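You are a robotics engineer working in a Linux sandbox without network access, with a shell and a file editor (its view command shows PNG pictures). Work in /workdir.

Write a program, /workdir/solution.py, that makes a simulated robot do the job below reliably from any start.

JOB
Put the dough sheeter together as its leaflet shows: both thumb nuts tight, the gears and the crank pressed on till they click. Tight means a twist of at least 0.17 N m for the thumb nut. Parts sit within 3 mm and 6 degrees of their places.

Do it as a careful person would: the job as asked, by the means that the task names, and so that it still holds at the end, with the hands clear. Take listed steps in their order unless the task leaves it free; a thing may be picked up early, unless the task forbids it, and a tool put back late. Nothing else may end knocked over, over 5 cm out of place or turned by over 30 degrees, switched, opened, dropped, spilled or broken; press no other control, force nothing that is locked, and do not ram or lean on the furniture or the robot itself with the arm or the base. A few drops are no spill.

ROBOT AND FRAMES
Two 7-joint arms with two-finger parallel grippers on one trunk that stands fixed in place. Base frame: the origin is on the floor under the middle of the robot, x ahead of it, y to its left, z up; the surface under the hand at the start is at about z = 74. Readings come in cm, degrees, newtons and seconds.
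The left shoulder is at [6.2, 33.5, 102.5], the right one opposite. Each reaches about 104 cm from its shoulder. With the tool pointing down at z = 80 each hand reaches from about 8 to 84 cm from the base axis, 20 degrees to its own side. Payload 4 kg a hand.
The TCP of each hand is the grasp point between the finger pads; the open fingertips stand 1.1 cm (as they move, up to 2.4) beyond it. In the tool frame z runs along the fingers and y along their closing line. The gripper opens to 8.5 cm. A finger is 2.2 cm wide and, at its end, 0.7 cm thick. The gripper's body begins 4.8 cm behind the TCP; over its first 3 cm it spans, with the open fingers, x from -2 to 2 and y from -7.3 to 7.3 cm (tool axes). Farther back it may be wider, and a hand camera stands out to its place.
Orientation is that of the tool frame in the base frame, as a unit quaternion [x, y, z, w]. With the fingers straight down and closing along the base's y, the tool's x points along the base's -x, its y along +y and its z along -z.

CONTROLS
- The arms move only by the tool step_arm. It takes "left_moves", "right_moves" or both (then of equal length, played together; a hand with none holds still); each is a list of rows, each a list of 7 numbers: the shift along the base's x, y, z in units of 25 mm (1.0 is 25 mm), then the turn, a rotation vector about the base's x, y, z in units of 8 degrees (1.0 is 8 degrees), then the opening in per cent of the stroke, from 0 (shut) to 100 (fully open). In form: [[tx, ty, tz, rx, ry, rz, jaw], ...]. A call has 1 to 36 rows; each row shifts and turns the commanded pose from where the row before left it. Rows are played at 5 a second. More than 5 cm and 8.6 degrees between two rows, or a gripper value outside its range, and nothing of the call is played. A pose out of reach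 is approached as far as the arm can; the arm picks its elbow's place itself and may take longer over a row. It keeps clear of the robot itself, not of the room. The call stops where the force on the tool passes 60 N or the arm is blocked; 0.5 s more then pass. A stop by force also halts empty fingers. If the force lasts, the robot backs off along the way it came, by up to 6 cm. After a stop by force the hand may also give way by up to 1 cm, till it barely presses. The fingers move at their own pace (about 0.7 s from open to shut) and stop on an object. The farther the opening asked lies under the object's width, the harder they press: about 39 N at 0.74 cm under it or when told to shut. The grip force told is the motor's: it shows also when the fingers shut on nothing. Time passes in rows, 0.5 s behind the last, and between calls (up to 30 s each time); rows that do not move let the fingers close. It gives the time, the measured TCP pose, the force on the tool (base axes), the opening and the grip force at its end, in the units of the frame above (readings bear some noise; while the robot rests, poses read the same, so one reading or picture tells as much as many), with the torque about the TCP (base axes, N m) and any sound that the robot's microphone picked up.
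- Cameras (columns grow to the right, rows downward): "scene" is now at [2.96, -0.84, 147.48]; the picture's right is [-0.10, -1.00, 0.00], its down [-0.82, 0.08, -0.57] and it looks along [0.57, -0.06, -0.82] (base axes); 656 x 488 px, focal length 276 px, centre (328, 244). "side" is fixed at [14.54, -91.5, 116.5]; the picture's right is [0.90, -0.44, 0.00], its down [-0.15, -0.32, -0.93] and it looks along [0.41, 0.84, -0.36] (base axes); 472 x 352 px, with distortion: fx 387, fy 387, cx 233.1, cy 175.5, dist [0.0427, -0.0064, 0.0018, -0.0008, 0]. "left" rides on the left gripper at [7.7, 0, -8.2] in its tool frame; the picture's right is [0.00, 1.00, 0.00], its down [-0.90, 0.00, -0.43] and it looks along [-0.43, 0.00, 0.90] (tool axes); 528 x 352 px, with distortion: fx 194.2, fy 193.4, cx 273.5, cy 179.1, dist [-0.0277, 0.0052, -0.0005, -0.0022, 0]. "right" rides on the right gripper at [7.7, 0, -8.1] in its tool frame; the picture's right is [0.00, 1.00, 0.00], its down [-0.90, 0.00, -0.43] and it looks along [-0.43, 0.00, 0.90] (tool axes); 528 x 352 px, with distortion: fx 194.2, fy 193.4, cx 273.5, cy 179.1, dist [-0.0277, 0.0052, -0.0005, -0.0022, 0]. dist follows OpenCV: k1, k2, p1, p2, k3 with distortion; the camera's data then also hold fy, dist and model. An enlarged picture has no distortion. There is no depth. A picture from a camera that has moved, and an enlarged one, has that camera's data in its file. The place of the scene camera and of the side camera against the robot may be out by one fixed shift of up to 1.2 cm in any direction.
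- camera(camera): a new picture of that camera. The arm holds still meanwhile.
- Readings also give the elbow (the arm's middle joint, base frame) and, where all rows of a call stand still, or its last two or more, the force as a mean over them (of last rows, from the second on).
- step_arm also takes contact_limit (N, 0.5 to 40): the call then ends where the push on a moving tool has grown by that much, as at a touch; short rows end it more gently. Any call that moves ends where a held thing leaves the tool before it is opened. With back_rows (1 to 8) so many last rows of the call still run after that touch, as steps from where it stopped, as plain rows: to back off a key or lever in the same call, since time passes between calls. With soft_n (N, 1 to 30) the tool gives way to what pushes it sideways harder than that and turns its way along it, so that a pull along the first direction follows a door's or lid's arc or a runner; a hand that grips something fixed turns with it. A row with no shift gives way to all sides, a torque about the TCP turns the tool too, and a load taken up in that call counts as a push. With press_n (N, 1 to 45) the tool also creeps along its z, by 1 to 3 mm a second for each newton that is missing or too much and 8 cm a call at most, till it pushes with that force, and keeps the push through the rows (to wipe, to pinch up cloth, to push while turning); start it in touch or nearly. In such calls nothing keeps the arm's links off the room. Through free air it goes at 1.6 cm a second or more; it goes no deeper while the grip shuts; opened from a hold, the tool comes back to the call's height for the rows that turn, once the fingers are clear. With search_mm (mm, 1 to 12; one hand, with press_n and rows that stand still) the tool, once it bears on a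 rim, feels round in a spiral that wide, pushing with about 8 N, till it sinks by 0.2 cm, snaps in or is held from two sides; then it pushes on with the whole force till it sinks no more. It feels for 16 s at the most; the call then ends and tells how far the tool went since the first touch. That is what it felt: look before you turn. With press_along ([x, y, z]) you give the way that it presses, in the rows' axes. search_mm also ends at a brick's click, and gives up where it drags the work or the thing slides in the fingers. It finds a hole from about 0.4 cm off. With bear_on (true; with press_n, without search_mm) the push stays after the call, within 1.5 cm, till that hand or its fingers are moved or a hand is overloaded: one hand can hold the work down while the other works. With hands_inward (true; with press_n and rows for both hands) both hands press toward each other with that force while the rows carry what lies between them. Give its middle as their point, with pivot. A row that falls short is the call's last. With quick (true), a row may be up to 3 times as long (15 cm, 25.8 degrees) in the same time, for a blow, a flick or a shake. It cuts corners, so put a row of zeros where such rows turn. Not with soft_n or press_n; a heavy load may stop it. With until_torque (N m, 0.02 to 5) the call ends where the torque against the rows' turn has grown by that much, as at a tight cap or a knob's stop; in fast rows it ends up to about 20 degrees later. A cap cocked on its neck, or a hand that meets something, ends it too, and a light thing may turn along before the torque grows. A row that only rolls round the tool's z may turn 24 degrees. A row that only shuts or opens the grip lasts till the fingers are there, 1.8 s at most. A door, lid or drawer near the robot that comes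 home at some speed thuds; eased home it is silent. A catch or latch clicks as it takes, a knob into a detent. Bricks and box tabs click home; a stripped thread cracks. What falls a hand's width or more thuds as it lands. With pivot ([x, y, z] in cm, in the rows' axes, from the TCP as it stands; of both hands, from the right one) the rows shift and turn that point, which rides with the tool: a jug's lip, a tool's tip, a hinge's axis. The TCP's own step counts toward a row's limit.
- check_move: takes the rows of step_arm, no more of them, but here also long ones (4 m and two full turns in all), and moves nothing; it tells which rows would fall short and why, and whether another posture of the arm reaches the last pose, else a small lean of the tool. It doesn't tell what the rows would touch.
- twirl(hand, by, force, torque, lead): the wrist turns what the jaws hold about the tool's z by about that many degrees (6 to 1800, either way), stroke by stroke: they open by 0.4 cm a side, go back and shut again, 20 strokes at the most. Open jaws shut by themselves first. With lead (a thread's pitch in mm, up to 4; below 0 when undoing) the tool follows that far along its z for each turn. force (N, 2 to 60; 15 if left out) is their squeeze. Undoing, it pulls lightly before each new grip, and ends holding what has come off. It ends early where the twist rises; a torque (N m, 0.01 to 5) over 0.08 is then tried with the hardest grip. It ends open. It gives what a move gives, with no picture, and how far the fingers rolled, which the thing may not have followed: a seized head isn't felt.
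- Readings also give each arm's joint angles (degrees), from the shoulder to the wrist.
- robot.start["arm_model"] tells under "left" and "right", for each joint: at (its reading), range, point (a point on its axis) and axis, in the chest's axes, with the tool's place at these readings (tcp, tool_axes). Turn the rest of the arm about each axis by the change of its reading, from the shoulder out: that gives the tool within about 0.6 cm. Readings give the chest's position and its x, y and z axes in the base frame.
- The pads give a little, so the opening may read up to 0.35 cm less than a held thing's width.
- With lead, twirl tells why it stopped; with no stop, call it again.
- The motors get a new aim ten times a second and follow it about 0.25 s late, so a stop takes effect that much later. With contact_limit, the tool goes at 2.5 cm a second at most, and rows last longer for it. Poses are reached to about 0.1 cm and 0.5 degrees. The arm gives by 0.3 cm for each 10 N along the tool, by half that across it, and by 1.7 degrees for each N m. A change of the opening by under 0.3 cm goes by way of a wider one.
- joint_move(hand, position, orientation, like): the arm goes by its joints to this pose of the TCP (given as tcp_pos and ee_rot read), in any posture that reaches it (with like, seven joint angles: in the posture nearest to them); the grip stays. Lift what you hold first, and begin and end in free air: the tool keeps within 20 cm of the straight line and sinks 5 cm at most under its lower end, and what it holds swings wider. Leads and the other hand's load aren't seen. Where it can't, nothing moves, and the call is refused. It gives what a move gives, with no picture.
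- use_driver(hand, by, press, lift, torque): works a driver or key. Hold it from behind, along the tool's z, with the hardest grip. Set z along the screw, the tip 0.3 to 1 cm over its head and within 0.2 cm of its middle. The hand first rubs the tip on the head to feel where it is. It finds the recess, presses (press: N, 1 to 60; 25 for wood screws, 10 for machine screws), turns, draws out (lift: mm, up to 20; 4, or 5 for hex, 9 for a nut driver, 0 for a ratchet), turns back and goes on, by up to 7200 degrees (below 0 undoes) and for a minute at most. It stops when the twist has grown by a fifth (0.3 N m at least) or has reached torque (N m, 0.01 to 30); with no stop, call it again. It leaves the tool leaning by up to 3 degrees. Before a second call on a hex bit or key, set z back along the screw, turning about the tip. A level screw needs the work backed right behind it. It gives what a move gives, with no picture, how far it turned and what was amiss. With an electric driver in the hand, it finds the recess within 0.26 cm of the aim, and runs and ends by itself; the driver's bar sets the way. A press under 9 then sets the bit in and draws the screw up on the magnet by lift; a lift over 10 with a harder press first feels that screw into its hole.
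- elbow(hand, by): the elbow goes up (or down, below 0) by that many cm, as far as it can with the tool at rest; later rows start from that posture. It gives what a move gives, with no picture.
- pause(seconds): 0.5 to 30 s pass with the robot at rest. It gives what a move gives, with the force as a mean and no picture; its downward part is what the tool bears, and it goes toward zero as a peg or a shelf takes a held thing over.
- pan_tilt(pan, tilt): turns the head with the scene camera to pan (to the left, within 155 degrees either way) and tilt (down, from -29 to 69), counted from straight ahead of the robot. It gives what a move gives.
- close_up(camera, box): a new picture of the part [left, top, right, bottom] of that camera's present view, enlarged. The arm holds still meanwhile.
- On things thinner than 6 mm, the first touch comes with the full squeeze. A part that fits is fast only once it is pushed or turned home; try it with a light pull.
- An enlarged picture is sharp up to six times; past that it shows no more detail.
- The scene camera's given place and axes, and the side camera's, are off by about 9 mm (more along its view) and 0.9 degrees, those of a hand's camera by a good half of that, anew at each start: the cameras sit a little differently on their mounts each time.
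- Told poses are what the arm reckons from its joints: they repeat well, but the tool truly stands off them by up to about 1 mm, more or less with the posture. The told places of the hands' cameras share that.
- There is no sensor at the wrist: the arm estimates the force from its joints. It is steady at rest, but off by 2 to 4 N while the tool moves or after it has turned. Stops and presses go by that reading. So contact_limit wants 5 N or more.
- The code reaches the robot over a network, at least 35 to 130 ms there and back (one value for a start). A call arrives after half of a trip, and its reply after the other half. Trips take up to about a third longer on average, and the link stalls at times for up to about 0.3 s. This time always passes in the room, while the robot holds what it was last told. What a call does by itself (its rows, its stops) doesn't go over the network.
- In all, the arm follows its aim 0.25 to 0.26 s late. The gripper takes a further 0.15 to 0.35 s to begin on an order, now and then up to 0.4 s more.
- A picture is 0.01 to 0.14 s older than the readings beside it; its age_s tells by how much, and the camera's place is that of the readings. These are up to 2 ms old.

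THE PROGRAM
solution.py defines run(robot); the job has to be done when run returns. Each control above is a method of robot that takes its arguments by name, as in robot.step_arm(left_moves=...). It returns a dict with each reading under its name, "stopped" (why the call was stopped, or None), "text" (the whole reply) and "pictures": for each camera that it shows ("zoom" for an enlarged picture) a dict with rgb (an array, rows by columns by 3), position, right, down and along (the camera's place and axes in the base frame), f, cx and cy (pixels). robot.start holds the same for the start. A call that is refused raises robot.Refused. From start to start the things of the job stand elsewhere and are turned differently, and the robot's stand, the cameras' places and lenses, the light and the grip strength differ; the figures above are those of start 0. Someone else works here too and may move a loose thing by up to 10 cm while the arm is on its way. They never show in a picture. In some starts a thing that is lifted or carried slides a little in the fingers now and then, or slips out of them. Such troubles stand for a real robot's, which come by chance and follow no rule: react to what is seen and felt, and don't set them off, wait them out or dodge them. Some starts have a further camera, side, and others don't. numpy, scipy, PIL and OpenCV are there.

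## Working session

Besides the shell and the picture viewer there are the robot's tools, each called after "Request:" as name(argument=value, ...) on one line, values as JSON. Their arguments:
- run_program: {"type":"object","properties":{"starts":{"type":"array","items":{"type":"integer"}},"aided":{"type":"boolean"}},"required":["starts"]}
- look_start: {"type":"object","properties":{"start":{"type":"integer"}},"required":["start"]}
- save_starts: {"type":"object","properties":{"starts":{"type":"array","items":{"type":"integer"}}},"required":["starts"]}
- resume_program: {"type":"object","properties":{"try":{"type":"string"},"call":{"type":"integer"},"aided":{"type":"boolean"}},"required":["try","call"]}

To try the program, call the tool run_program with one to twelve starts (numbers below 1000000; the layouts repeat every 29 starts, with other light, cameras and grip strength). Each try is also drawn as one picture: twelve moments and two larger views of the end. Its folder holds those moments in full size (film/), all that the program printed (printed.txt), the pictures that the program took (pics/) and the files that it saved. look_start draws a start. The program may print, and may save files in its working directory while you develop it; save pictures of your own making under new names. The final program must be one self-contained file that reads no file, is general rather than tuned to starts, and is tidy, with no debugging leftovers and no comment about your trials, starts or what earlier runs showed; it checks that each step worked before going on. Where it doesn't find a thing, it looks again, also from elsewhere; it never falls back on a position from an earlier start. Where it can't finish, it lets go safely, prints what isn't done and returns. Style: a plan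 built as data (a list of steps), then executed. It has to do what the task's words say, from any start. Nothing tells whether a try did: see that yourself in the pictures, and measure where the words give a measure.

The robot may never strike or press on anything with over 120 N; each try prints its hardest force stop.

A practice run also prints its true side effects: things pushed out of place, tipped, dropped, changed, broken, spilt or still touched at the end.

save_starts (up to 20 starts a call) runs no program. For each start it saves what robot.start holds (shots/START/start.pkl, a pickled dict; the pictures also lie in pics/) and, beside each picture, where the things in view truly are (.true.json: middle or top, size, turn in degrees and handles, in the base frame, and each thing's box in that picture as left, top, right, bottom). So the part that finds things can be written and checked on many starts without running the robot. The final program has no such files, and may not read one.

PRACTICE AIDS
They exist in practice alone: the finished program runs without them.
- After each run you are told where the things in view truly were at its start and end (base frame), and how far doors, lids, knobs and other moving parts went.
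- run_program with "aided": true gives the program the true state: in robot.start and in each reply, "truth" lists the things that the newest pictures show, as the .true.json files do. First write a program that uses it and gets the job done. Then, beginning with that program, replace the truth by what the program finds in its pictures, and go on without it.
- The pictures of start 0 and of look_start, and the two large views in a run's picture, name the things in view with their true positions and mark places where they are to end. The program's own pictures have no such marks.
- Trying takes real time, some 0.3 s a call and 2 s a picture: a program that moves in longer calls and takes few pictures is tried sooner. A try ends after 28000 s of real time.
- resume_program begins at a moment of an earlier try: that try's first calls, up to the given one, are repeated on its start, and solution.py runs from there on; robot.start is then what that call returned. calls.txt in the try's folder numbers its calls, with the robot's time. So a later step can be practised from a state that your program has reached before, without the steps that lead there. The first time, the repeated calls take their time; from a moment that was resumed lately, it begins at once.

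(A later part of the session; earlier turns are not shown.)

```bash
cd /workdir && ls -la . src tools dev && wc -l src/*.py && cat src/00_head.py src/10_geom.py src/20_parts.py
```

```text
.:
total 56
drwxr-xr-x 11 agent agent 4096 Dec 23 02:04 .
drwxr-xr-x 22 root  root  4096 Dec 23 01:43 ..
drwxr-xr-x  2 agent agent 4096 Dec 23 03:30 data
drwxr-xr-x  2 agent agent 4096 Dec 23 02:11 dev
drwxr-xr-x  2 agent agent 4096 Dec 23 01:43 pics
drwxr-xr-x 44 agent agent 4096 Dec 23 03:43 runs
drwxr-xr-x 31 agent agent 4096 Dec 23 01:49 shots
-rw-r--r--  1 agent agent 8409 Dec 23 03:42 solution.py
drwxr-xr-x  2 agent agent 4096 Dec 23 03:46 src
drwxr-xr-x  3 agent agent 4096 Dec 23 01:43 start0
drwxr-xr-x  2 agent agent 4096 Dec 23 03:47 tools
drwxr-xr-x  2 agent agent 4096 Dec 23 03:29 view

dev:
total 20
drwxr-xr-x  2 agent agent 4096 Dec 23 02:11 .
drwxr-xr-x 11 agent agent 4096 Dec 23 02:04 ..
-rw-r--r--  1 agent agent 5372 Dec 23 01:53 base.py
-rw-r--r--  1 agent agent 2290 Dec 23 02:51 exp.py

src:
total 72
drwxr-xr-x  2 agent agent  4096 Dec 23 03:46 .
drwxr-xr-x 11 agent agent  4096 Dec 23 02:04 ..
-rw-r--r--  1 agent agent   553 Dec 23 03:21 00_head.py
-rw-r--r--  1 agent agent  8210 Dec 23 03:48 10_geom.py
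-rw-r--r--  1 agent agent  9578 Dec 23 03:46 20_parts.py
-rw-r--r--  1 agent agent  7769 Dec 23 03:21 30_fit.py
-rw-r--r--  1 agent agent 10048 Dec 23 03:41 40_find.py
-rw-r--r--  1 agent agent  3848 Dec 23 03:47 50_arm.py
-rw-r--r--  1 agent agent  7357 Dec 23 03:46 60_route.py
-rw-r--r--  1 agent agent  1945 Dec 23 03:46 80_plan.py

tools:
total 84
drwxr-xr-x  2 agent agent 4096 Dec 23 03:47 .
drwxr-xr-x 11 agent agent 4096 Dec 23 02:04 ..
-rw-r--r--  1 agent agent 4420 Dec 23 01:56 ba.py
-rw-r--r--  1 agent agent  778 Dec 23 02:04 core.py
-rw-r--r--  1 agent agent 2087 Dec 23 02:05 fit_frame.py
-rw-r--r--  1 agent agent 1608 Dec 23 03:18 fit_gear.py
-rw-r--r--  1 agent agent 1584 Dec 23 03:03 fit_more.py
-rw-r--r--  1 agent agent 4707 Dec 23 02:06 fit_parts.py
-rwxr-xr-x  1 agent agent  206 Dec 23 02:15 log.sh
-rw-r--r--  1 agent agent  622 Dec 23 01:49 mont.py
-rw-r--r--  1 agent agent 1108 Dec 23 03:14 mosaic.py
-rw-r--r--  1 agent agent 1797 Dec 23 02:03 ortho.py
-rw-r--r--  1 agent agent 4526 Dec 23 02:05 pfit.py
-rw-r--r--  1 agent agent  455 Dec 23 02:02 show.py
-rw-r--r--  1 agent agent  337 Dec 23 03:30 showfound.py
-rw-r--r--  1 agent agent 2024 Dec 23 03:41 tfind.py
-rw-r--r--  1 agent agent 2793 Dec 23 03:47 tplan.py
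-rw-r--r--  1 agent agent  278 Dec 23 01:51 truth.py
   17 src/00_head.py
  205 src/10_geom.py
  196 src/20_parts.py
  167 src/30_fit.py
  182 src/40_find.py
   84 src/50_arm.py
  181 src/60_route.py
   35 src/80_plan.py
 1067 total
"""Put the dough sheeter together as its leaflet shows.

Lengths are in cm, angles in degrees; a pose is a 4 x 4 matrix. Every part is
described by a few convex solids. The same solids serve to find the part in a
picture (its edges are fitted to the picture's) and to keep the hands clear.
The job itself is the list PLAN near the end of the file.
"""
import functools
import itertools
import math
from dataclasses import dataclass, field

import cv2
import numpy as np
from scipy.spatial import ConvexHull
from scipy.spatial.transform import Rotation


# ---------------------------------------------------------------------------
# Poses and solids
# ---------------------------------------------------------------------------

X, Y, Z = np.eye(3)


def unit(v):
    v = np.asarray(v, float)
    return v / np.maximum(np.linalg.norm(v, axis=-1, keepdims=True), 1e-12)


def pose(place=(0, 0, 0), axes=np.eye(3)):
    matrix = np.eye(4)
    matrix[:3, :3], matrix[:3, 3] = axes, place
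    return matrix


def shift(x=0.0, y=0.0, z=0.0):
    return pose((x, y, z))


def turn(vector):
    """The pose that turns by a rotation vector."""
    return pose(axes=cv2.Rodrigues(np.radians(np.asarray(vector, float)))[0])


def turn_about(point, vector):
    return pose(point) @ turn(vector) @ pose(-np.asarray(point))


def turn_of(matrix):
    return np.degrees(Rotation.from_matrix(matrix[:3, :3]).as_rotvec())


def inverse(matrix):
    back = matrix[:3, :3].T
    return pose(-back @ matrix[:3, 3], back)


def apply(matrix, points):
    return np.asarray(points) @ matrix[:3, :3].T + matrix[:3, 3]


def nudge(six):
    """The pose of a shift (first three) and a rotation vector (last three)."""
    return pose(six[:3]) @ turn(six[3:])


def difference(a, b):
    """Shift and turn that lead from pose a to pose b, in the axes of a."""
    step = inverse(a) @ b
    return np.r_[step[:3, 3], turn_of(step)]


def distance(a, b):
    """How far apart two poses are, and by what angle."""
    six = difference(a, b)
    return np.linalg.norm(six[:3]), np.linalg.norm(six[3:])


def heading(vector):
    return np.degrees(np.arctan2(vector[1], vector[0]))


def span(extent):
    return (-extent, extent) if np.isscalar(extent) else extent


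def grid(xs, ys, zs):
    return np.array(list(itertools.product(xs, ys, zs)), float)


def box(x, y, z):
    """Corners of a box; each extent is (low, high) or a half width."""
    return grid(span(x), span(y), span(z))


def rounded(x, y, z, radius):
    """A box with rounded edges."""
    corners = box(x, y, z)
    outward = np.sign(corners - corners.mean(0)) * radius
    return np.vstack([corners + outward * (unit(way) - 1) for way in box(*[(0, 1)] * 3)[1:]])


def prism(axis, extent, outline):
    """A convex outline drawn out along an axis (0, 1 or 2)."""
    outline = np.array(outline, float)
    return np.vstack([np.insert(outline, axis, end, axis=1) for end in span(extent)])


def lathe(axis, centre, profile, sides=24):
    """A turned solid; the profile lists (place along the axis, radius)."""
    angles = np.arange(sides) * 2 * np.pi / sides
    circle = np.c_[np.cos(angles), np.sin(angles)]
    return np.vstack([np.insert(circle * r + centre, axis, at, axis=1) for at, r in profile])


def rim(axis, centre, at, radius, way=1):
    """The mouth of a round hole, and the way it opens."""
    return lathe(axis, centre, [(at, radius)], 16), np.eye(3)[axis] * way


def mirrored(axis, solids):
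    flip = np.where(np.arange(3) == axis, -1, 1)
    return list(solids) + [solid * flip for solid in solids]


def both_sides(outline):
    return list(outline) + [(-u, v) for u, v in outline]


class Shape:
    """Convex solids with points sampled along their edges.

    rims are the mouths of holes, as (ring of points, the way the hole opens).
    bulk are solids that hide and block, but whose edges are not looked for.
    """

    def __init__(self, solids, rims=(), bulk=(), spacing=0.25):
        self.solids = list(solids) + list(bulk)
        self.vertices = np.vstack(self.solids)
        hulls = [ConvexHull(solid) for solid in self.solids]
        self.planes = [np.unique(hull.equations.round(5), axis=0) for hull in hulls]
        self.low = np.array([solid.min(0) for solid in self.solids])
        self.high = np.array([solid.max(0) for solid in self.solids])
        self.corners = box(*zip(self.low.min(0), self.high.max(0)))
        self.middle = self.corners.mean(0)
        self.radius = np.linalg.norm(self.corners[0] - self.middle)
        edges = [edge for hull in hulls[:len(solids)] for edge in self.hull_edges(hull)]
        for ring, normal in rims:
            edges += [(a, b, normal, normal, True) for a, b in zip(ring, np.roll(ring, 1, 0))]
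        rows = []
        for a, b, one, other, sharp in edges:
            count = max(1, round(np.linalg.norm(b - a) / spacing))
            piece = (b - a) / count
            rows += [np.r_[a + (k + 0.5) * piece, piece, one, other, sharp] for k in range(count)]
        rows = np.array(rows).reshape(-1, 13)
        rows = rows[self.shows(rows[:, :3], unit(rows[:, 3:6]), rows[:, 6:9], rows[:, 12] > 0)]
        self.points, self.pieces = rows[:, :3], rows[:, 3:6]
        self.feelers = np.vstack([self.vertices, self.points[np.unique(
            np.floor(self.points / 0.45), axis=0, return_index=True)[1]]])
        self.faces, self.sharp = (rows[:, 6:9], rows[:, 9:12]), rows[:, 12] > 0

    @staticmethod
    def hull_edges(hull):
        for face, neighbours in enumerate(hull.neighbors):
            for corner, other in enumerate(neighbours):
                normals = hull.equations[[face, other], :3]
                bend = normals[0] @ normals[1]
                if face < other and bend < 0.9999:
                    a, b = hull.points[np.delete(hull.simplices[face], corner)]
                    yield a, b, normals[0], normals[1], bend < 0.6

    def shows(self, points, along, normal, sharp):
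        """Tell real edges from those buried in a neighbouring solid or flush with it."""
        angles = np.radians(np.arange(7.5, 360, 15))
        across = np.cross(along, normal)
        around = np.array([points + 0.02 * (np.cos(a) * normal + np.sin(a) * across)
                           for a in angles])
        filled = (self.clearance(around.reshape(-1, 3), 0.1) < 0).reshape(len(angles), -1).sum(0)
        touched = sum((points @ p[:, :3].T + p[:, 3]).max(1) < 0.01 for p in self.planes)
        return (touched < 2) | ((filled < 22) & (abs(filled - 12) > 2) & sharp)

    def clearance(self, points, cap):
        """How far each point is outside (below zero: inside), up to cap."""
        def within(places, low, high):
            return np.flatnonzero(((places > low[:, None] - cap) & (places < high[:, None] + cap)).all(0))

        gaps, points = np.full(len(points), float(cap)), np.ascontiguousarray(points.T)
        near = within(points, self.corners[0], self.corners[-1])
        if len(near):
            points = points.take(near, 1)
            around = ((self.low - cap < points.max(1)) & (self.high + cap > points.min(1))).all(1)
            for k in np.flatnonzero(around):
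                close, planes = within(points, self.low[k], self.high[k]), self.planes[k]
                outside = (planes[:, :3] @ points.take(close, 1) + planes[:, 3:]).max(0)
                gaps[near[close]] = np.minimum(gaps[near[close]], outside)
        return gaps

    def hides(self, eye, points, margin):
        """Which points are hidden from the eye by the solids, grown by margin."""
        hidden = np.zeros(len(points), bool)
        rays = points - eye
        lengths = np.linalg.norm(rays, axis=1)
        centres = (self.low + self.high) / 2 - eye
        radii = np.linalg.norm(self.high - self.low, axis=1) / 2 + 2 * abs(margin)
        ahead = (rays / lengths[:, None]) @ centres.T
        near = ((centres ** 2).sum(1) - ahead ** 2 < radii ** 2) & (ahead - radii < lengths[:, None])
        for k in np.flatnonzero(near.any(0)):
            which, planes = np.flatnonzero(near[:, k] & ~hidden), self.planes[k]
            rate = planes[:, :3] @ rays[which].T + 1e-12
            crossing = -(planes[:, :3] @ eye + planes[:, 3] - margin)[:, None] / rate
            enters = np.where(rate < 0, crossing, 0).max(0, initial=0)
            leaves = np.where(rate > 0, crossing, 1).min(0, initial=1)
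            hidden[which] = enters < leaves
        return hidden

    def edges_seen(self, eye):
        """Indices of the edge points that show from the eye."""
        one, other = (((eye - self.points) * normal).sum(1) > 0 for normal in self.faces)
        which = np.flatnonzero((one != other) | (one & self.sharp))
        return which[~self.hides(eye, self.points[which], -0.015)]



# ---------------------------------------------------------------------------
# The things on the table
# ---------------------------------------------------------------------------
# A part's axes are those of the frame once it is fitted: x along the rollers
# toward the gears, z up.

TABLE = 74.0


@dataclass
class Grip:
    """Where the pads may take a part: about a point, closing along an axis."""
    point: tuple
    axis: np.ndarray
    width: float
    depths: tuple           # how far the fingertips may go past the point, best first
    cost: float = 0.0


@dataclass(eq=False)
class Kind:
    name: str
    shape: Shape
    colour: str = None
    painted: int = None     # so many of the first solids have that colour (None: all)
    count: int = 1
    ups: tuple = (Z,)       # which of its directions may point up when it lies still
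    symmetries: tuple = (np.eye(4),)
    grips: tuple = ()


@dataclass(eq=False)
class Thing:
    kind: Kind
    pose: np.ndarray
    seat: np.ndarray = None     # its pose in the frame, once it is fitted

    @property
    def middle(self):
        return apply(self.pose, self.kind.shape.middle)

    @property
    def loose(self):
        """Whether it is a part that still has to be fitted."""
        return bool(self.kind.grips) and self.seat is None


def about(axis, count):
    return [turn(axis * 360 * k / count) for k in range(count)]


def frame_shape():
    def cheek(outline):
        return prism(0, (9.2, 10.4), outline)

    def flank(z):
        return np.interp(z, (1.45, 14.6), (6.1, 4.0)), z

    prong = [cheek([(0.45, 6.5), flank(6.5), flank(6.8), (0.75, 6.8)]),
             cheek([(0.75, 6.8), flank(6.8), flank(8.2), (0.92, 8.2), (0.75, 7.8)]),
             cheek([(1.25, 8.2), flank(8.2), flank(14.6), (1.425, 14.6), (1.25, 14.2)]),
             box((4.72, 9.2), (3.32, 4.89), (7.86, 8.58)),
             box((4.72, 6.48), (4.89, 8.78), (7.86, 8.58))]
    end = mirrored(1, prong) + [cheek(both_sides([flank(1.45), flank(6.5)])),
                                box((8.2, 8.38), 1.3, (1.45, 2.2))]
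    base = [rounded((-11.2, 13.6), 6.2, (0, 1.45), 0.25), box((10.6, 13.39), 3.26, (1.45, 4.0)),
            box((10.6, 10.75), 3.09, (4.0, 4.92)), box((13.21, 13.39), 3.09, (4.0, 4.92)),
            *mirrored(1, [box(8.38, (1.3, 1.46), (1.45, 2.2)),
                          box((10.6, 13.39), (3.09, 3.26), (4.0, 4.92))])]
    pins = [lathe(2, (9.8, -2.7), [(14.6, 0.39), (15.48, 0.39), (15.72, 0.25)], 16),
            lathe(2, (9.8, 2.7), [(14.6, 0.39), (17.9, 0.39)], 16),
            *mirrored(1, [lathe(2, (5.6, 6), [(8.58, 0.293), (9.4, 0.293), (9.62, 0.15)], 16)])]
    return Shape(mirrored(0, end) + base + mirrored(0, pins), spacing=0.4)


def roller_solids(half, seat):
    return [lathe(0, (0, 0), [(-half, 1.9), (0.1 - half, 2), (half - 0.1, 2), (half, 1.9)]),
            lathe(0, (0, 0), [(-10.8, 0.6), (-10.7, 0.7), (11.1, 0.7)], 16),
            lathe(0, (0, 0), [(11.1, seat), (12.33, seat), (12.43, seat - 0.1)], 16)]


def gear_kind(name, colour, bore):
    tooth = prism(0, 0.6, both_sides([(0.2, 1.98), (0.105, 2.22)]))
    shape = Shape([lathe(0, (0, 0), [(-0.6, 2), (0.6, 2)], 40)] + [apply(a, tooth) for a in about(X, 20)],
                  [rim(0, (0, 0), 0.6 * way, bore, way) for way in (1, -1)])
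    return Kind(name, shape, colour, ups=(Z, X),
                symmetries=[a @ b for a in about(X, 20) for b in about(Z, 2)],
                grips=[Grip((x, 0, 0), Y, 4.44, (0.8, 0.5), cost)
                       for x, cost in ((0.45, 0), (0.7, 1), (0, 0.3))])


FRAME = Kind("frame", frame_shape(), "cream", 32)
SCRAPER = Kind(
    "scraper",
    Shape([prism(0, 8, both_sides([(1.1, 0), (1.1, 0.82), (0.38, 1.12)])),
           prism(0, 8, both_sides([(0.38, 1.12), (0.38, 2.95), (0.08, 3.6)]))]),
    "green", ups=(Z, (0, 0.947, -0.32)), symmetries=about(Z, 2),
    grips=[Grip((x, 0, 2.2), Y, 0.76, (0.75, 0.35), x / 3) for x in (0, 2, 4)])
STEEL_ROLLER = Kind(
    "steel roller",
    Shape(roller_solids(8.7, 0.6) + [lathe(0, (0, 0), [(-9.13, 0.94), (9.13, 0.94)], 16),
                                 lathe(0, (0, 0), [(12.43, 0.4), (14.8, 0.4), (14.9, 0.3)], 16)]),
    symmetries=about(X, 36),
    grips=[Grip((x, 0, 0), Y, 4.0, (1.4, 0.9), abs(x)) for x in (0, 2, -2)])
BLUE_ROLLER = Kind("blue roller", Shape(roller_solids(8.7, 0.5)), "blue", 1,
                   symmetries=about(X, 36), grips=STEEL_ROLLER.grips)
BLOCK = Kind(
    "bearing block",
    Shape([box(1, 1.2, (0, 2.56))] + mirrored(1, [
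        prism(0, 1, [(0.45, 2.56), (1.2, 2.56), (1.2, 2.87), (0.74, 2.87)]),
        prism(0, 1, [(0.74, 2.87), (1.2, 2.87), (1.2, 3.67), (0.92, 3.67), (0.74, 3.33)]),
        *mirrored(0, [box((0.645, 1), (1.2, 1.6), (0, 3.67))])])),
    "yellow", count=2, ups=(Z, X, Y, -Z), symmetries=about(Z, 2),
    grips=[Grip((0, 0, 2.2), X, 2.0, (0.8, 0.4)), Grip((0, 0, 1.8), Y, 3.2, (0.8, 0.4, 0), 2)])
SHELF = Kind(
    "feed shelf",
    Shape([box(7.955, 3.47, (0, 0.257))]
          + mirrored(0, [prism(0, (7.955, 8.18), both_sides([(3.47, 0), (3.47, 1.23), (2.73, 2)]))]),
          [rim(2, (x, 0), z, 0.39, way) for x in (5.6, -5.6) for z, way in ((0.257, 1), (0, -1))]),
    count=2, ups=(Z, -Z), symmetries=about(Z, 2),
    grips=[Grip((8.07, y, 1.2), X, 0.23, (0.7, 0.35, 0), abs(y)) for y in (0, 0.6, -0.6, 1.2, -1.2)])
CAP = Kind(
    "bearing cap",
    Shape([box(1, 3.6, (2.36, 3)), box(0.57, 1.16, (0, 2.36)), rounded(1, 1, (2.8, 4.44), 0.2)],
          [rim(2, (0, y), z, 0.46, way) for y in (2.7, -2.7) for z, way in ((3, 1), (2.36, -1))]),
    "red", count=2, ups=(Z, (0, 0.695, 0.719), X, -Z, (0, 0.48, -0.88)), symmetries=about(Z, 2),
    grips=[Grip((0, 0, 3.2), X, 2.0, (0.75, 0.35)), Grip((0, 0, 2.68), Y, 7.2, (0.6, 0.1, -0.2), 2)])
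TIE_BAR = Kind(
    "tie bar",
    Shape([rounded(4.5, 0.88, (0.3, 2.25), 0.42), box(10.87, 0.98, (0, 0.78))],
          [rim(2, (x, 0), z, 0.46, way) for x in (9.8, -9.8) for z, way in ((0.78, 1), (0, -1))]),
    "black", 1, ups=(Z, Y, -Z), symmetries=about(Z, 2),
    grips=[Grip((x, 0, 1.4), Y, 1.76, (0.45, 0.15), x / 2) for x in (0, 2.5)])
NUT = Kind(
    "thumb nut",
    Shape([lathe(2, (0, 0), [(0.51, 1.1), (0.61, 1.2), (1.82, 1.2), (1.92, 1.1)]),
           lathe(2, (0, 0), [(0, 0.77), (0.51, 0.77)], 16)],
          [rim(2, (0, 0), 1.92, 0.43), rim(2, (0, 0), 0, 0.43, -1)]),
    "black", 1, count=2, ups=(Z, X, -Z), symmetries=about(Z, 24),
    grips=[Grip((0, 0, 1.3), Y, 2.4, (0.4,))])
BRASS_GEAR = gear_kind("brass gear", "yellow", 0.635)
BLACK_GEAR = gear_kind("black gear", "black", 0.535)
GUARD = Kind(
    "gear guard",
    Shape([box((0.69, 0.94), 2.88, (3.9, 10.1)), box(0.94, 2.88, (10.1, 10.34)),
           rounded(0.49, 1.5, (10.11, 12.39), 0.28),
           *mirrored(1, [box((-0.94, 0.69), (2.63, 2.88), (0, 10.1)),
                         box((0.69, 0.94), (0.56, 2.88), (0, 3.9))])]),
    "red", ups=(Z, X, -X, Y),
    grips=[Grip((0.4, 0, 11.4), Y, 3.0, (0.8, 0.4)), Grip((0, 0, 11.4), X, 0.98, (0.8, 0.4), 0.5),
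           Grip((0, 0, 8.5), Y, 5.76, (0.6, 0, -0.3), 2)])
CRANK = Kind(
    "crank",
    Shape([lathe(0, (5, 0), [(2.13, 0.58), (2.65, 1), (5.38, 1), (5.65, 0.89), (5.76, 0.62)]),
           lathe(0, (0, 0), [(0, 1), (1.67, 1)]),
           prism(0, (1.67, 2.13), [(y, side * z) for side in (1, -1) for y, z in
                                   ((-0.57, 0.76), (-0.17, 0.92), (4.85, 0.92), (5.77, 0.5))])],
          [rim(0, (0, 0), 0, 0.6, -1)]),
    "black", 1, ups=(Z, -Z), grips=[Grip((4.1, 5, 0), Y, 2.0, (0.65, 0.3))])

LEAFLET = Kind(
    "leaflet",
    Shape([apply(shift(z=0.53) @ turn(30 * Y), box((0, 0.2), 21, (0, 30)))],
          bulk=[box((0.5, 16), 21, (0, 0.5))], spacing=0.6), "cream")
BOX_LID = Kind("box lid", Shape([box(8.6, 9.9, (0, 4.8))], bulk=[box(0.5, 4.2, (4.8, 8.2))], spacing=0.5),
               "teal", symmetries=about(Z, 2))
DIVIDERS = Kind(
    "divider rack",
    Shape([box((x - 0.2, x + 0.2), y, (0.5, 3)) for x, y in ((-4.5, 9.2), (-1.5, 9.2), (1.5, 7.5), (4.5, 7.5))],
          bulk=[box(6.3, 6.5, (0, 1.5))], spacing=0.5), "yellow")
ROLLER_RACK = Kind(
    "roller rack",
    Shape([box(5.5, 0.78, (0, 0.5))] + mirrored(0, [
        prism(0, (5.5, 7), both_sides([(3.4, 0), (1.75, 1.4)])),
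        *mirrored(1, [prism(0, (5.5, 7), [(3.6, 0), (6.2, 0), (6.2, 1.4), (5.25, 1.4)])])])),
    "yellow", symmetries=about(Z, 2))
CAP_RACK = Kind("cap rack", Shape([box(1.5, 4.26, (0, 0.6))] + mirrored(0, [box((1.5, 3.26), 4.26, (0, 2.94))])),
                "yellow", symmetries=about(Z, 2))
GEAR_RACK = Kind(
    "gear rack",
    Shape([box(3.8, (-8.1, 6.93), (0, 0.34)),
           *[box(2, (y - 0.2, y + 0.2), (0.34, 1.5)) for y in (-0.85, 0.85, 3.95, 5.65)],
           *[box(3.2, (y, y + 0.17), (0.34, 1.2)) for y in (-6.6, -4.37)],
           *mirrored(0, [box((3.03, 3.2), (-6.43, -4.37), (0.34, 1.2))])]), "yellow")

# Where one thing lies from another while the parts are in their racks.
IN_GEAR_RACK = [shift(0.1, y, 2.52) @ turn(90 * Z) for y in (0, 4.8)]
HOMES = {(BLACK_GEAR, GEAR_RACK): IN_GEAR_RACK, (BRASS_GEAR, GEAR_RACK): IN_GEAR_RACK,
         (STEEL_ROLLER, BLUE_ROLLER): [shift(y=y) @ way for y in (7, -7) for way in about(Z, 2)],
         (ROLLER_RACK, BLUE_ROLLER): [shift(0, y, -2.5) for y in (3.5, -3.5)]}

# In the order in which they are looked for: what is found explains its part of the picture.
KINDS = [LEAFLET, FRAME, BOX_LID, BLUE_ROLLER, STEEL_ROLLER, GUARD, DIVIDERS, GEAR_RACK, CAP_RACK,
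         ROLLER_RACK, SCRAPER, SHELF, TIE_BAR, CAP, CRANK, BLACK_GEAR, BRASS_GEAR, BLOCK, NUT]
```

```bash
cd /workdir && cat src/30_fit.py src/40_find.py
```

```text
# ---------------------------------------------------------------------------
# Fitting shapes to pictures
# ---------------------------------------------------------------------------

class Belief:
    """A pose, and how far it may be off (three shifts and three turns, own axes)."""

    def __init__(self, matrix, spread=(0,) * 6):
        self.pose = self.prior = matrix
        self.spread = np.array(spread, float)


class View:
    """A picture without distortion, taken by a camera that sits at mount on a carrier."""

    def __init__(self, picture, carrier, mount):
        self.rgb = picture["rgb"]
        self.smooth = cv2.GaussianBlur(np.sqrt(self.rgb.astype(np.float32) + 8) * 24, (0, 0), 0.8)
        self.focal = picture["f"]
        self.centre = np.array([picture["cx"], picture["cy"]]) - 0.5
        self.size = np.array(self.rgb.shape[1::-1])
        self.carrier, self.mount = carrier, mount
        self.screens = []

    @property
    def pose(self):
        return self.carrier.pose @ self.mount.pose

    @property
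    def projection(self):
        lens = np.diag([self.focal, self.focal, 1.0])
        lens[:2, 2] = self.centre
        return lens @ inverse(self.pose)[:3]

    def project(self, local):
        return local[..., :2] / np.maximum(local[..., 2:], 0.5) * self.focal + self.centre

    def pixels(self, points):
        return self.project(apply(inverse(self.pose), points))

    def contains(self, pixels, border=3):
        return ((pixels > border) & (pixels < self.size - 1 - border)).all(-1)

    def on_level(self, pixels, height):
        """Where the rays through these pixels meet a level plane."""
        flat = (np.asarray(pixels, float) - self.centre) / self.focal
        rays = np.insert(flat, 2, 1, axis=-1) @ self.pose[:3, :3].T
        return self.pose[:3, 3] + rays * (height - self.pose[2, 3]) / rays[..., 2:]


def sample(image, pixels):
    """The image's values at an array of pixel places."""
    grid = pixels.reshape(len(pixels), -1, 2).astype(np.float32)
    values = cv2.remap(image, grid, None, cv2.INTER_LINEAR, borderMode=cv2.BORDER_REPLICATE)
    return values.reshape(*pixels.shape[:-1], -1)


def screened(eye, points, screens):
    """Which points are hidden from the eye by any of the (shape, pose, margin) screens."""
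    hidden = np.zeros(len(points), bool)
    for shape, where, margin in screens:
        back = inverse(where)
        hidden |= shape.hides(apply(back, eye), apply(back, points), margin)
    return hidden


class Sighting:
    """One shape in one view. Its pose is the product of the beliefs in chain."""

    def __init__(self, view, shape, chain, screens=()):
        self.view, self.shape, self.chain = view, shape, chain
        self.screens = list(screens) + view.screens

    def placed(self):
        matrix = np.eye(4)
        for belief in self.chain:
            matrix = matrix @ belief.pose
        return matrix

    def to_camera(self):
        return inverse(self.view.pose) @ self.placed()

    def outline(self):
        """Choose the edge points that show, and find their pixels and directions."""
        view, matrix = self.view, self.to_camera()
        which = self.shape.edges_seen(inverse(matrix)[:3, 3])
        which = which[view.contains(view.project(apply(matrix, self.shape.points[which])))]
        world = apply(self.placed(), self.shape.points[which])
        which = which[~screened(view.pose[:3, 3], world, self.screens)]
        self.which, self.points = which, self.shape.points[which]
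        local = apply(matrix, self.points)
        self.pixels = view.project(local)
        along = view.project(apply(matrix, self.points + self.shape.pieces[which])) - self.pixels
        self.scale = view.focal / np.maximum(local[:, 2], 0.5)
        self.lengths = np.linalg.norm(along, axis=1) / self.scale
        self.normals = unit(along)[:, ::-1] * [1, -1]

    def search(self, reach):
        """Collect the picture's edges within reach (cm) across each edge point."""
        self.outline()
        if not len(self.points):
            self.offsets = self.strengths = np.zeros((0, 1))
            return
        half = int(np.clip(reach * np.median(self.scale), 2, 60)) + 3
        steps = np.arange(-half, half + 1)
        line = self.pixels[:, None] + steps[:, None] * self.normals[:, None]
        aside = (self.normals[:, ::-1] * [1.5, -1.5])[:, None]
        strips = [sample(self.view.smooth, line + k * aside) for k in (-1, 0, 1)]
        mean = sum(strips) / 3
        across = np.linalg.norm(mean[:, 2:] - mean[:, :-2], axis=2) / 2
        along = np.linalg.norm(strips[2] - strips[0], axis=2)[:, 2:-2] / 3
        before, here, after = across[:, :-2], across[:, 1:-1], across[:, 2:]
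        nearby = cv2.dilate(here, np.ones((1, 9), np.uint8))
        peak = (here > before) & (here >= after) & (here > 1.6 * along) & (here > 0.4 * nearby)
        peak &= self.view.contains(line[:, 2:-2])
        strengths = peak * here ** 2 / (here ** 2 + 6.0 ** 2) * (0.6 + 0.4 * here / (here + 25))
        offsets = steps[2:-2] + peak * (after - before) / np.maximum(4 * here - 2 * (before + after), 1e-6)
        best = np.argsort(-strengths, axis=1)[:, :4]
        self.strengths = np.take_along_axis(strengths, best, 1)
        self.offsets = np.take_along_axis(offsets, best, 1)

    def moved(self):
        """How far each edge point has moved across its edge since the search, in pixels."""
        pixels = self.view.project(apply(self.to_camera(), self.points))
        return ((pixels - self.pixels) * self.normals).sum(1)

    def matches(self, blur):
        """Each point's miss (pixels) and how well it is matched, for a tolerance of blur (cm)."""
        misses = self.offsets - self.moved()[:, None]
        width = np.maximum(blur * self.scale, 0.9)[:, None]
        merit = self.strengths / (1 + (misses / width) ** 2 / 2) ** 2
        best = merit.argmax(1)[:, None]
        return np.take_along_axis(misses, best, 1)[:, 0], merit.max(1)


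def fit(sightings, beliefs, reaches=(0.6, 0.25, 0.12)):
    """Move the beliefs till the shapes' edges lie on the pictures' edges.

    Gives the share of the edge length that is matched, and that length.
    """
    freedoms = [(b, k) for b in beliefs for k in np.flatnonzero(b.spread)]
    spreads = np.array([b.spread[k] for b, k in freedoms])
    for reach in reaches:
        for sighting in sightings:
            sighting.search(reach)
        slopes = [np.zeros((len(s.points), len(freedoms))) for s in sightings]
        for column, (belief, k) in enumerate(freedoms):
            kept, belief.pose = belief.pose, belief.pose @ nudge(np.eye(6)[k] * 0.01)
            for s, slope in zip(sightings, slopes):
                if belief in (s.view.carrier, s.view.mount, *s.chain):
                    slope[:, column] = s.moved() / 0.01
            belief.pose = kept
        for blur in np.geomspace(0.7, 0.25, 5 if freedoms else 0) * reach:
            strayed = np.concatenate([difference(b.prior, b.pose)[b.spread > 0] for b in beliefs])
            matrix, pull = np.diag(spreads ** -2), -strayed / spreads ** 2
            for s, slope in zip(sightings, slopes):
                misses, merit = s.matches(blur)
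                weights = merit * s.lengths / (0.5 ** 2 + ((0.02 + 0.3 * blur) * s.scale) ** 2)
                matrix += slope.T @ (slope * weights[:, None])
                pull += slope.T @ (weights * misses)
            steps = iter(np.linalg.solve(matrix, pull))
            for belief in beliefs:
                belief.pose = belief.pose @ nudge([next(steps) if s else 0 for s in belief.spread])
    matched = sum(s.matches(0.05)[1] @ s.lengths for s in sightings)
    return matched / max(sum(s.lengths.sum() for s in sightings), 1.0), matched



# ---------------------------------------------------------------------------
# Searching a picture for a thing
# ---------------------------------------------------------------------------

DIRECTIONS = 8


def colour_masks(view):
    """Masks by colour name, with the picture's commonest tone taken as grey."""
    rgb = cv2.GaussianBlur(view.rgb, (0, 0), 1).astype(np.float32) + 4
    r, g, b = np.moveaxis(rgb / np.median(rgb[::4, ::4], (0, 1)), 2, 0)
    dark = (r < 0.65) & (g < 0.65) & (b < 0.75)
    return {"red": (r > 2.1 * g) & (b > 0.62 * g),
            "green": (g > 1.4 * r) & (g > 1.2 * b),
            "teal": (g > 1.4 * r) & (g < 1.2 * b) & (b < 1.35 * g),
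            "blue": (b > 1.8 * r) & (b > 1.35 * g),
            "yellow": (r > 1.5 * b) & (g > 1.2 * b) & (r > 0.9 * g),
            "black": dark & (r < 1.6 * b) & (g < 1.3 * r) & (b < 1.6 * r),
            "cream": (g > 1.1) | (g > 1.12 * b) & (r > 0.9 * g) & (r < 1.3 * g),
            None: np.ones(r.shape, bool)}


def edge_maps(view):
    """How plainly an edge runs through each pixel, for each direction."""
    dx, dy = (cv2.Sobel(view.smooth, -1, *way, scale=1 / 8) for way in ((1, 0), (0, 1)))
    xx, yy, xy = (cv2.blur(np.einsum("ijk,ijk->ij", a, b), (3, 3))
                  for a, b in ((dx, dx), (dy, dy), (dx, dy)))
    power = np.hypot(xx - yy, 2 * xy) + 1e-6
    strength = 255 * power / (power + 7.0 ** 2)
    angles = np.arange(DIRECTIONS, dtype=np.float32) * 2 * np.pi / DIRECTIONS
    agreement = (((xx - yy) * np.cos(a) + 2 * xy * np.sin(a)) / power for a in angles)
    return [(strength * np.clip(2.5 * a - 1.3, 0, 1)).astype(np.uint8) for a in agreement]


def resting(kind, up):
    """The pose in which a thing lies on the plane z = 0 with its direction up on top."""
    tipped = pose(axes=Rotation.align_vectors([Z], [unit(up)])[0].as_matrix())
    lowest = apply(tipped, kind.shape.vertices)[:, 2].min()
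    return shift(*-apply(tipped, kind.shape.middle)[:2], -lowest) @ tipped


def yaws(kind, up, step):
    """The turns about the vertical that make a difference to a thing lying that way."""
    fold = sum(unit(up) @ s[:3, :3] @ unit(up) > 0.999 for s in kind.symmetries)
    return [turn(Z * a) for a in np.linspace(0, 360 / fold, math.ceil(360 / fold / step), False)]


def slack(shape):
    """How coarsely a shape is looked for."""
    return max(0.25, 0.14 * shape.radius ** 0.5)


@functools.cache
def paint_marks(kind):
    """Points spread through the coloured part of a thing."""
    painted = Shape([], bulk=kind.shape.solids[:kind.painted])
    points = np.random.default_rng(0).uniform(*painted.corners[[0, -1]], (20000, 3))
    return points[painted.clearance(points, 0.1) < -0.08][:24]


@functools.cache
def sketch(shape, eye):
    """A few of the edge points that show from about there."""
    which = shape.edges_seen(np.array(eye))
    return which[np.linspace(0, len(which) - 1, 50 + 2 * len(shape.solids)).astype(int)]


class Search:
    """Finds things in one view, given the things that are known to be there."""

    def __init__(self, view):
        self.view, self.masks, self.edges = view, colour_masks(view), edge_maps(view)

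    def tint_map(self, kind, known):
        """Where the thing's colour shows; it counts less where a known thing accounts for it."""
        weights = np.ones(self.masks[None].shape, np.float32)
        for thing in known:
            if kind.colour in (None, thing.kind.colour):
                for solid in thing.kind.shape.solids[:thing.kind.painted]:
                    corners = self.view.pixels(apply(thing.pose, solid)).round().astype(np.int32)
                    cv2.fillConvexPoly(weights, cv2.convexHull(corners), 0.6)
        return weights * self.masks[kind.colour]

    def widened(self, pixels):
        """The edge maps with each edge spread by so many pixels, and how much they are shrunk."""
        shrink = max(1, int(pixels / 1.5))
        disc = cv2.getStructuringElement(cv2.MORPH_ELLIPSE, (2 * round(0.8 * pixels) + 1,) * 2)
        maps = np.array([cv2.GaussianBlur(cv2.dilate(layer, disc)[::shrink, ::shrink], (0, 0),
                                          0.5 * pixels / shrink) for layer in self.edges])
        maps[:, [0, -1]] = 0
        return maps, shrink

    def slide(self, maps, layers, points, offsets, shrink=1):
        """The maps' mean under the points, for each shift of them."""
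        projection = (self.view.projection / [[shrink], [shrink], [1]]).astype(np.float32)
        start = (points @ projection[:, :3].T + projection[:, 3]).astype(np.float32)
        moves = (offsets @ projection[:, :3].T).astype(np.float32)
        u, v, depth = (np.add.outer(moves[:, k], start[:, k]) for k in range(3))
        rows = np.clip(v / depth, 0, maps.shape[1] - 1) + np.float32(layers * maps.shape[1])
        return cv2.remap(maps.reshape(-1, maps.shape[2]), u / depth, rows, cv2.INTER_NEAREST).mean(1)

    def guesses(self, kind, tints, screens, low, high, levels):
        """Slide the thing's outline over the region in each way it can lie; best poses first."""
        view, shape, eye = self.view, kind.shape, self.view.pose[:3, 3]
        away = np.linalg.norm(np.r_[(low + high) / 2, TABLE] - eye)
        maps, shrink = self.widened(slack(shape) * view.focal / away)
        counts = np.ceil((high - low) / min(40 * slack(shape), away / 3)).astype(int)
        cells = grid(*[np.linspace(a, b, 2 * n + 1)[1::2] for a, b, n in zip(low, high, counts)],
                     TABLE + np.array(levels))
        offsets = grid(*[np.arange(-side / 2, side / 2, 1.4 * slack(shape))
                         for side in (high - low) / counts], [0])
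        found, marks, coarse = [], paint_marks(kind)[:12], 2.0 ** round(math.log2(away / 7))
        for up, cell in itertools.product(kind.ups, cells):
            rest = resting(kind, up)
            middle = cell + apply(rest, marks)[:, 2].mean() * Z
            if self.slide(tints[None], 0, middle[None], 1.4 * offsets).sum() < 5:
                continue
            free = offsets[~screened(eye, middle + offsets, screens)]
            for yaw in yaws(kind, up, np.degrees(2.2 * slack(shape) / shape.radius)) if len(free) else ():
                where = pose(cell) @ yaw @ rest
                tint = self.slide(tints[None], 0, apply(where, marks), free)
                places, tint = free[tint > 0.55], tint[tint > 0.55]
                if len(places):
                    which = sketch(shape, tuple(np.round(apply(inverse(where), eye) / coarse) * coarse))
                    points = apply(where, shape.points[which])
                    ends = view.pixels(np.array([points, points + shape.pieces[which] @ where[:3, :3].T]))
                    across = np.arctan2(*((ends[1] - ends[0]) * [1, -1]).T)
                    layers = np.round(across / np.pi * DIRECTIONS) % DIRECTIONS
                    merits = tint * self.slide(maps, layers, points, places, shrink)
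                    found.append((merits.max(), pose(places[merits.argmax()]) @ where))
        return [where for _, where in sorted(found, key=lambda guess: -guess[0])]

    def judge(self, kind, where, tints, screens):
        """Fit a guess to the picture; gives its merit and its fitted pose."""
        view, shape = self.view, kind.shape
        middle = apply(where, shape.middle)
        belief = Belief(pose(middle), (2, 2, slack(shape), 1, 1, 15))
        sighting = Sighting(view, shape, [belief, Belief(pose(-middle) @ where)], screens)
        share, _ = fit([sighting], [belief], (1.6 * slack(shape), 0.8 * slack(shape), 0.12))
        marks = apply(sighting.placed(), paint_marks(kind))
        shown = ~screened(view.pose[:3, 3], marks, sighting.screens) & view.contains(view.pixels(marks))
        tint = self.slide(tints[None], 0, marks[shown], np.zeros((1, 3)))[0] if shown.any() else 0
        return share * min(1, tint + 0.15) ** 2 * min(1, shown.mean() + 0.3), sighting.placed()

    def find(self, kind, known, low, high, count=1, levels=(0,)):
        """The likeliest places of so many more things of a kind, as (merit, pose), best first."""
        tints = self.tint_map(kind, known)
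        screens = [(thing.kind.shape, thing.pose, 0.03) for thing in known]
        judged, tried = [], []
        for where in self.guesses(kind, tints, screens + self.view.screens,
                                  np.array(low), np.array(high), levels):
            middle = apply(where, kind.shape.middle)
            alike = [up @ where[2, :3] > 0.99 for place, up in tried
                     if np.linalg.norm(place - middle) < 1 + kind.shape.radius / 2]
            if sum(alike) < 4:
                tried.append((middle, where[2, :3]))
                judged.append(self.judge(kind, where, tints, screens))
            if len(judged) >= 6 + (3 + 3 * len(kind.ups)) * count:
                break
        for _, where in sorted(judged, key=lambda entry: -entry[0])[:count + 1]:
            for pivot in (where[:3, 3], apply(where, kind.shape.middle)):
                judged.append(self.judge(kind, turn_about(pivot, 180 * Z) @ where, tints, screens))
        for thing in known:
            for home in HOMES.get((kind, thing.kind), ()):
                merit, where = self.judge(kind, thing.pose @ home, tints, screens)
                judged.append((merit + 0.2 * (merit > 0.1), where))
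        found = []
        for merit, where in sorted(judged, key=lambda entry: -entry[0]):
            others = known + [Thing(kind, other) for _, other in found]
            if len(found) < count and not any(overlap(Thing(kind, where), other) for other in others):
                found.append((merit, where))
        return found


def overlap(one, other):
    """Whether two things are taken to be where both can't be."""
    if one.kind is other.kind and np.linalg.norm(one.middle - other.middle) < one.kind.shape.radius / 2:
        return True
    marks = apply(inverse(other.pose) @ one.pose, paint_marks(one.kind))
    return (other.kind.shape.clearance(marks, 0.1) < 0).mean() > 0.25
```

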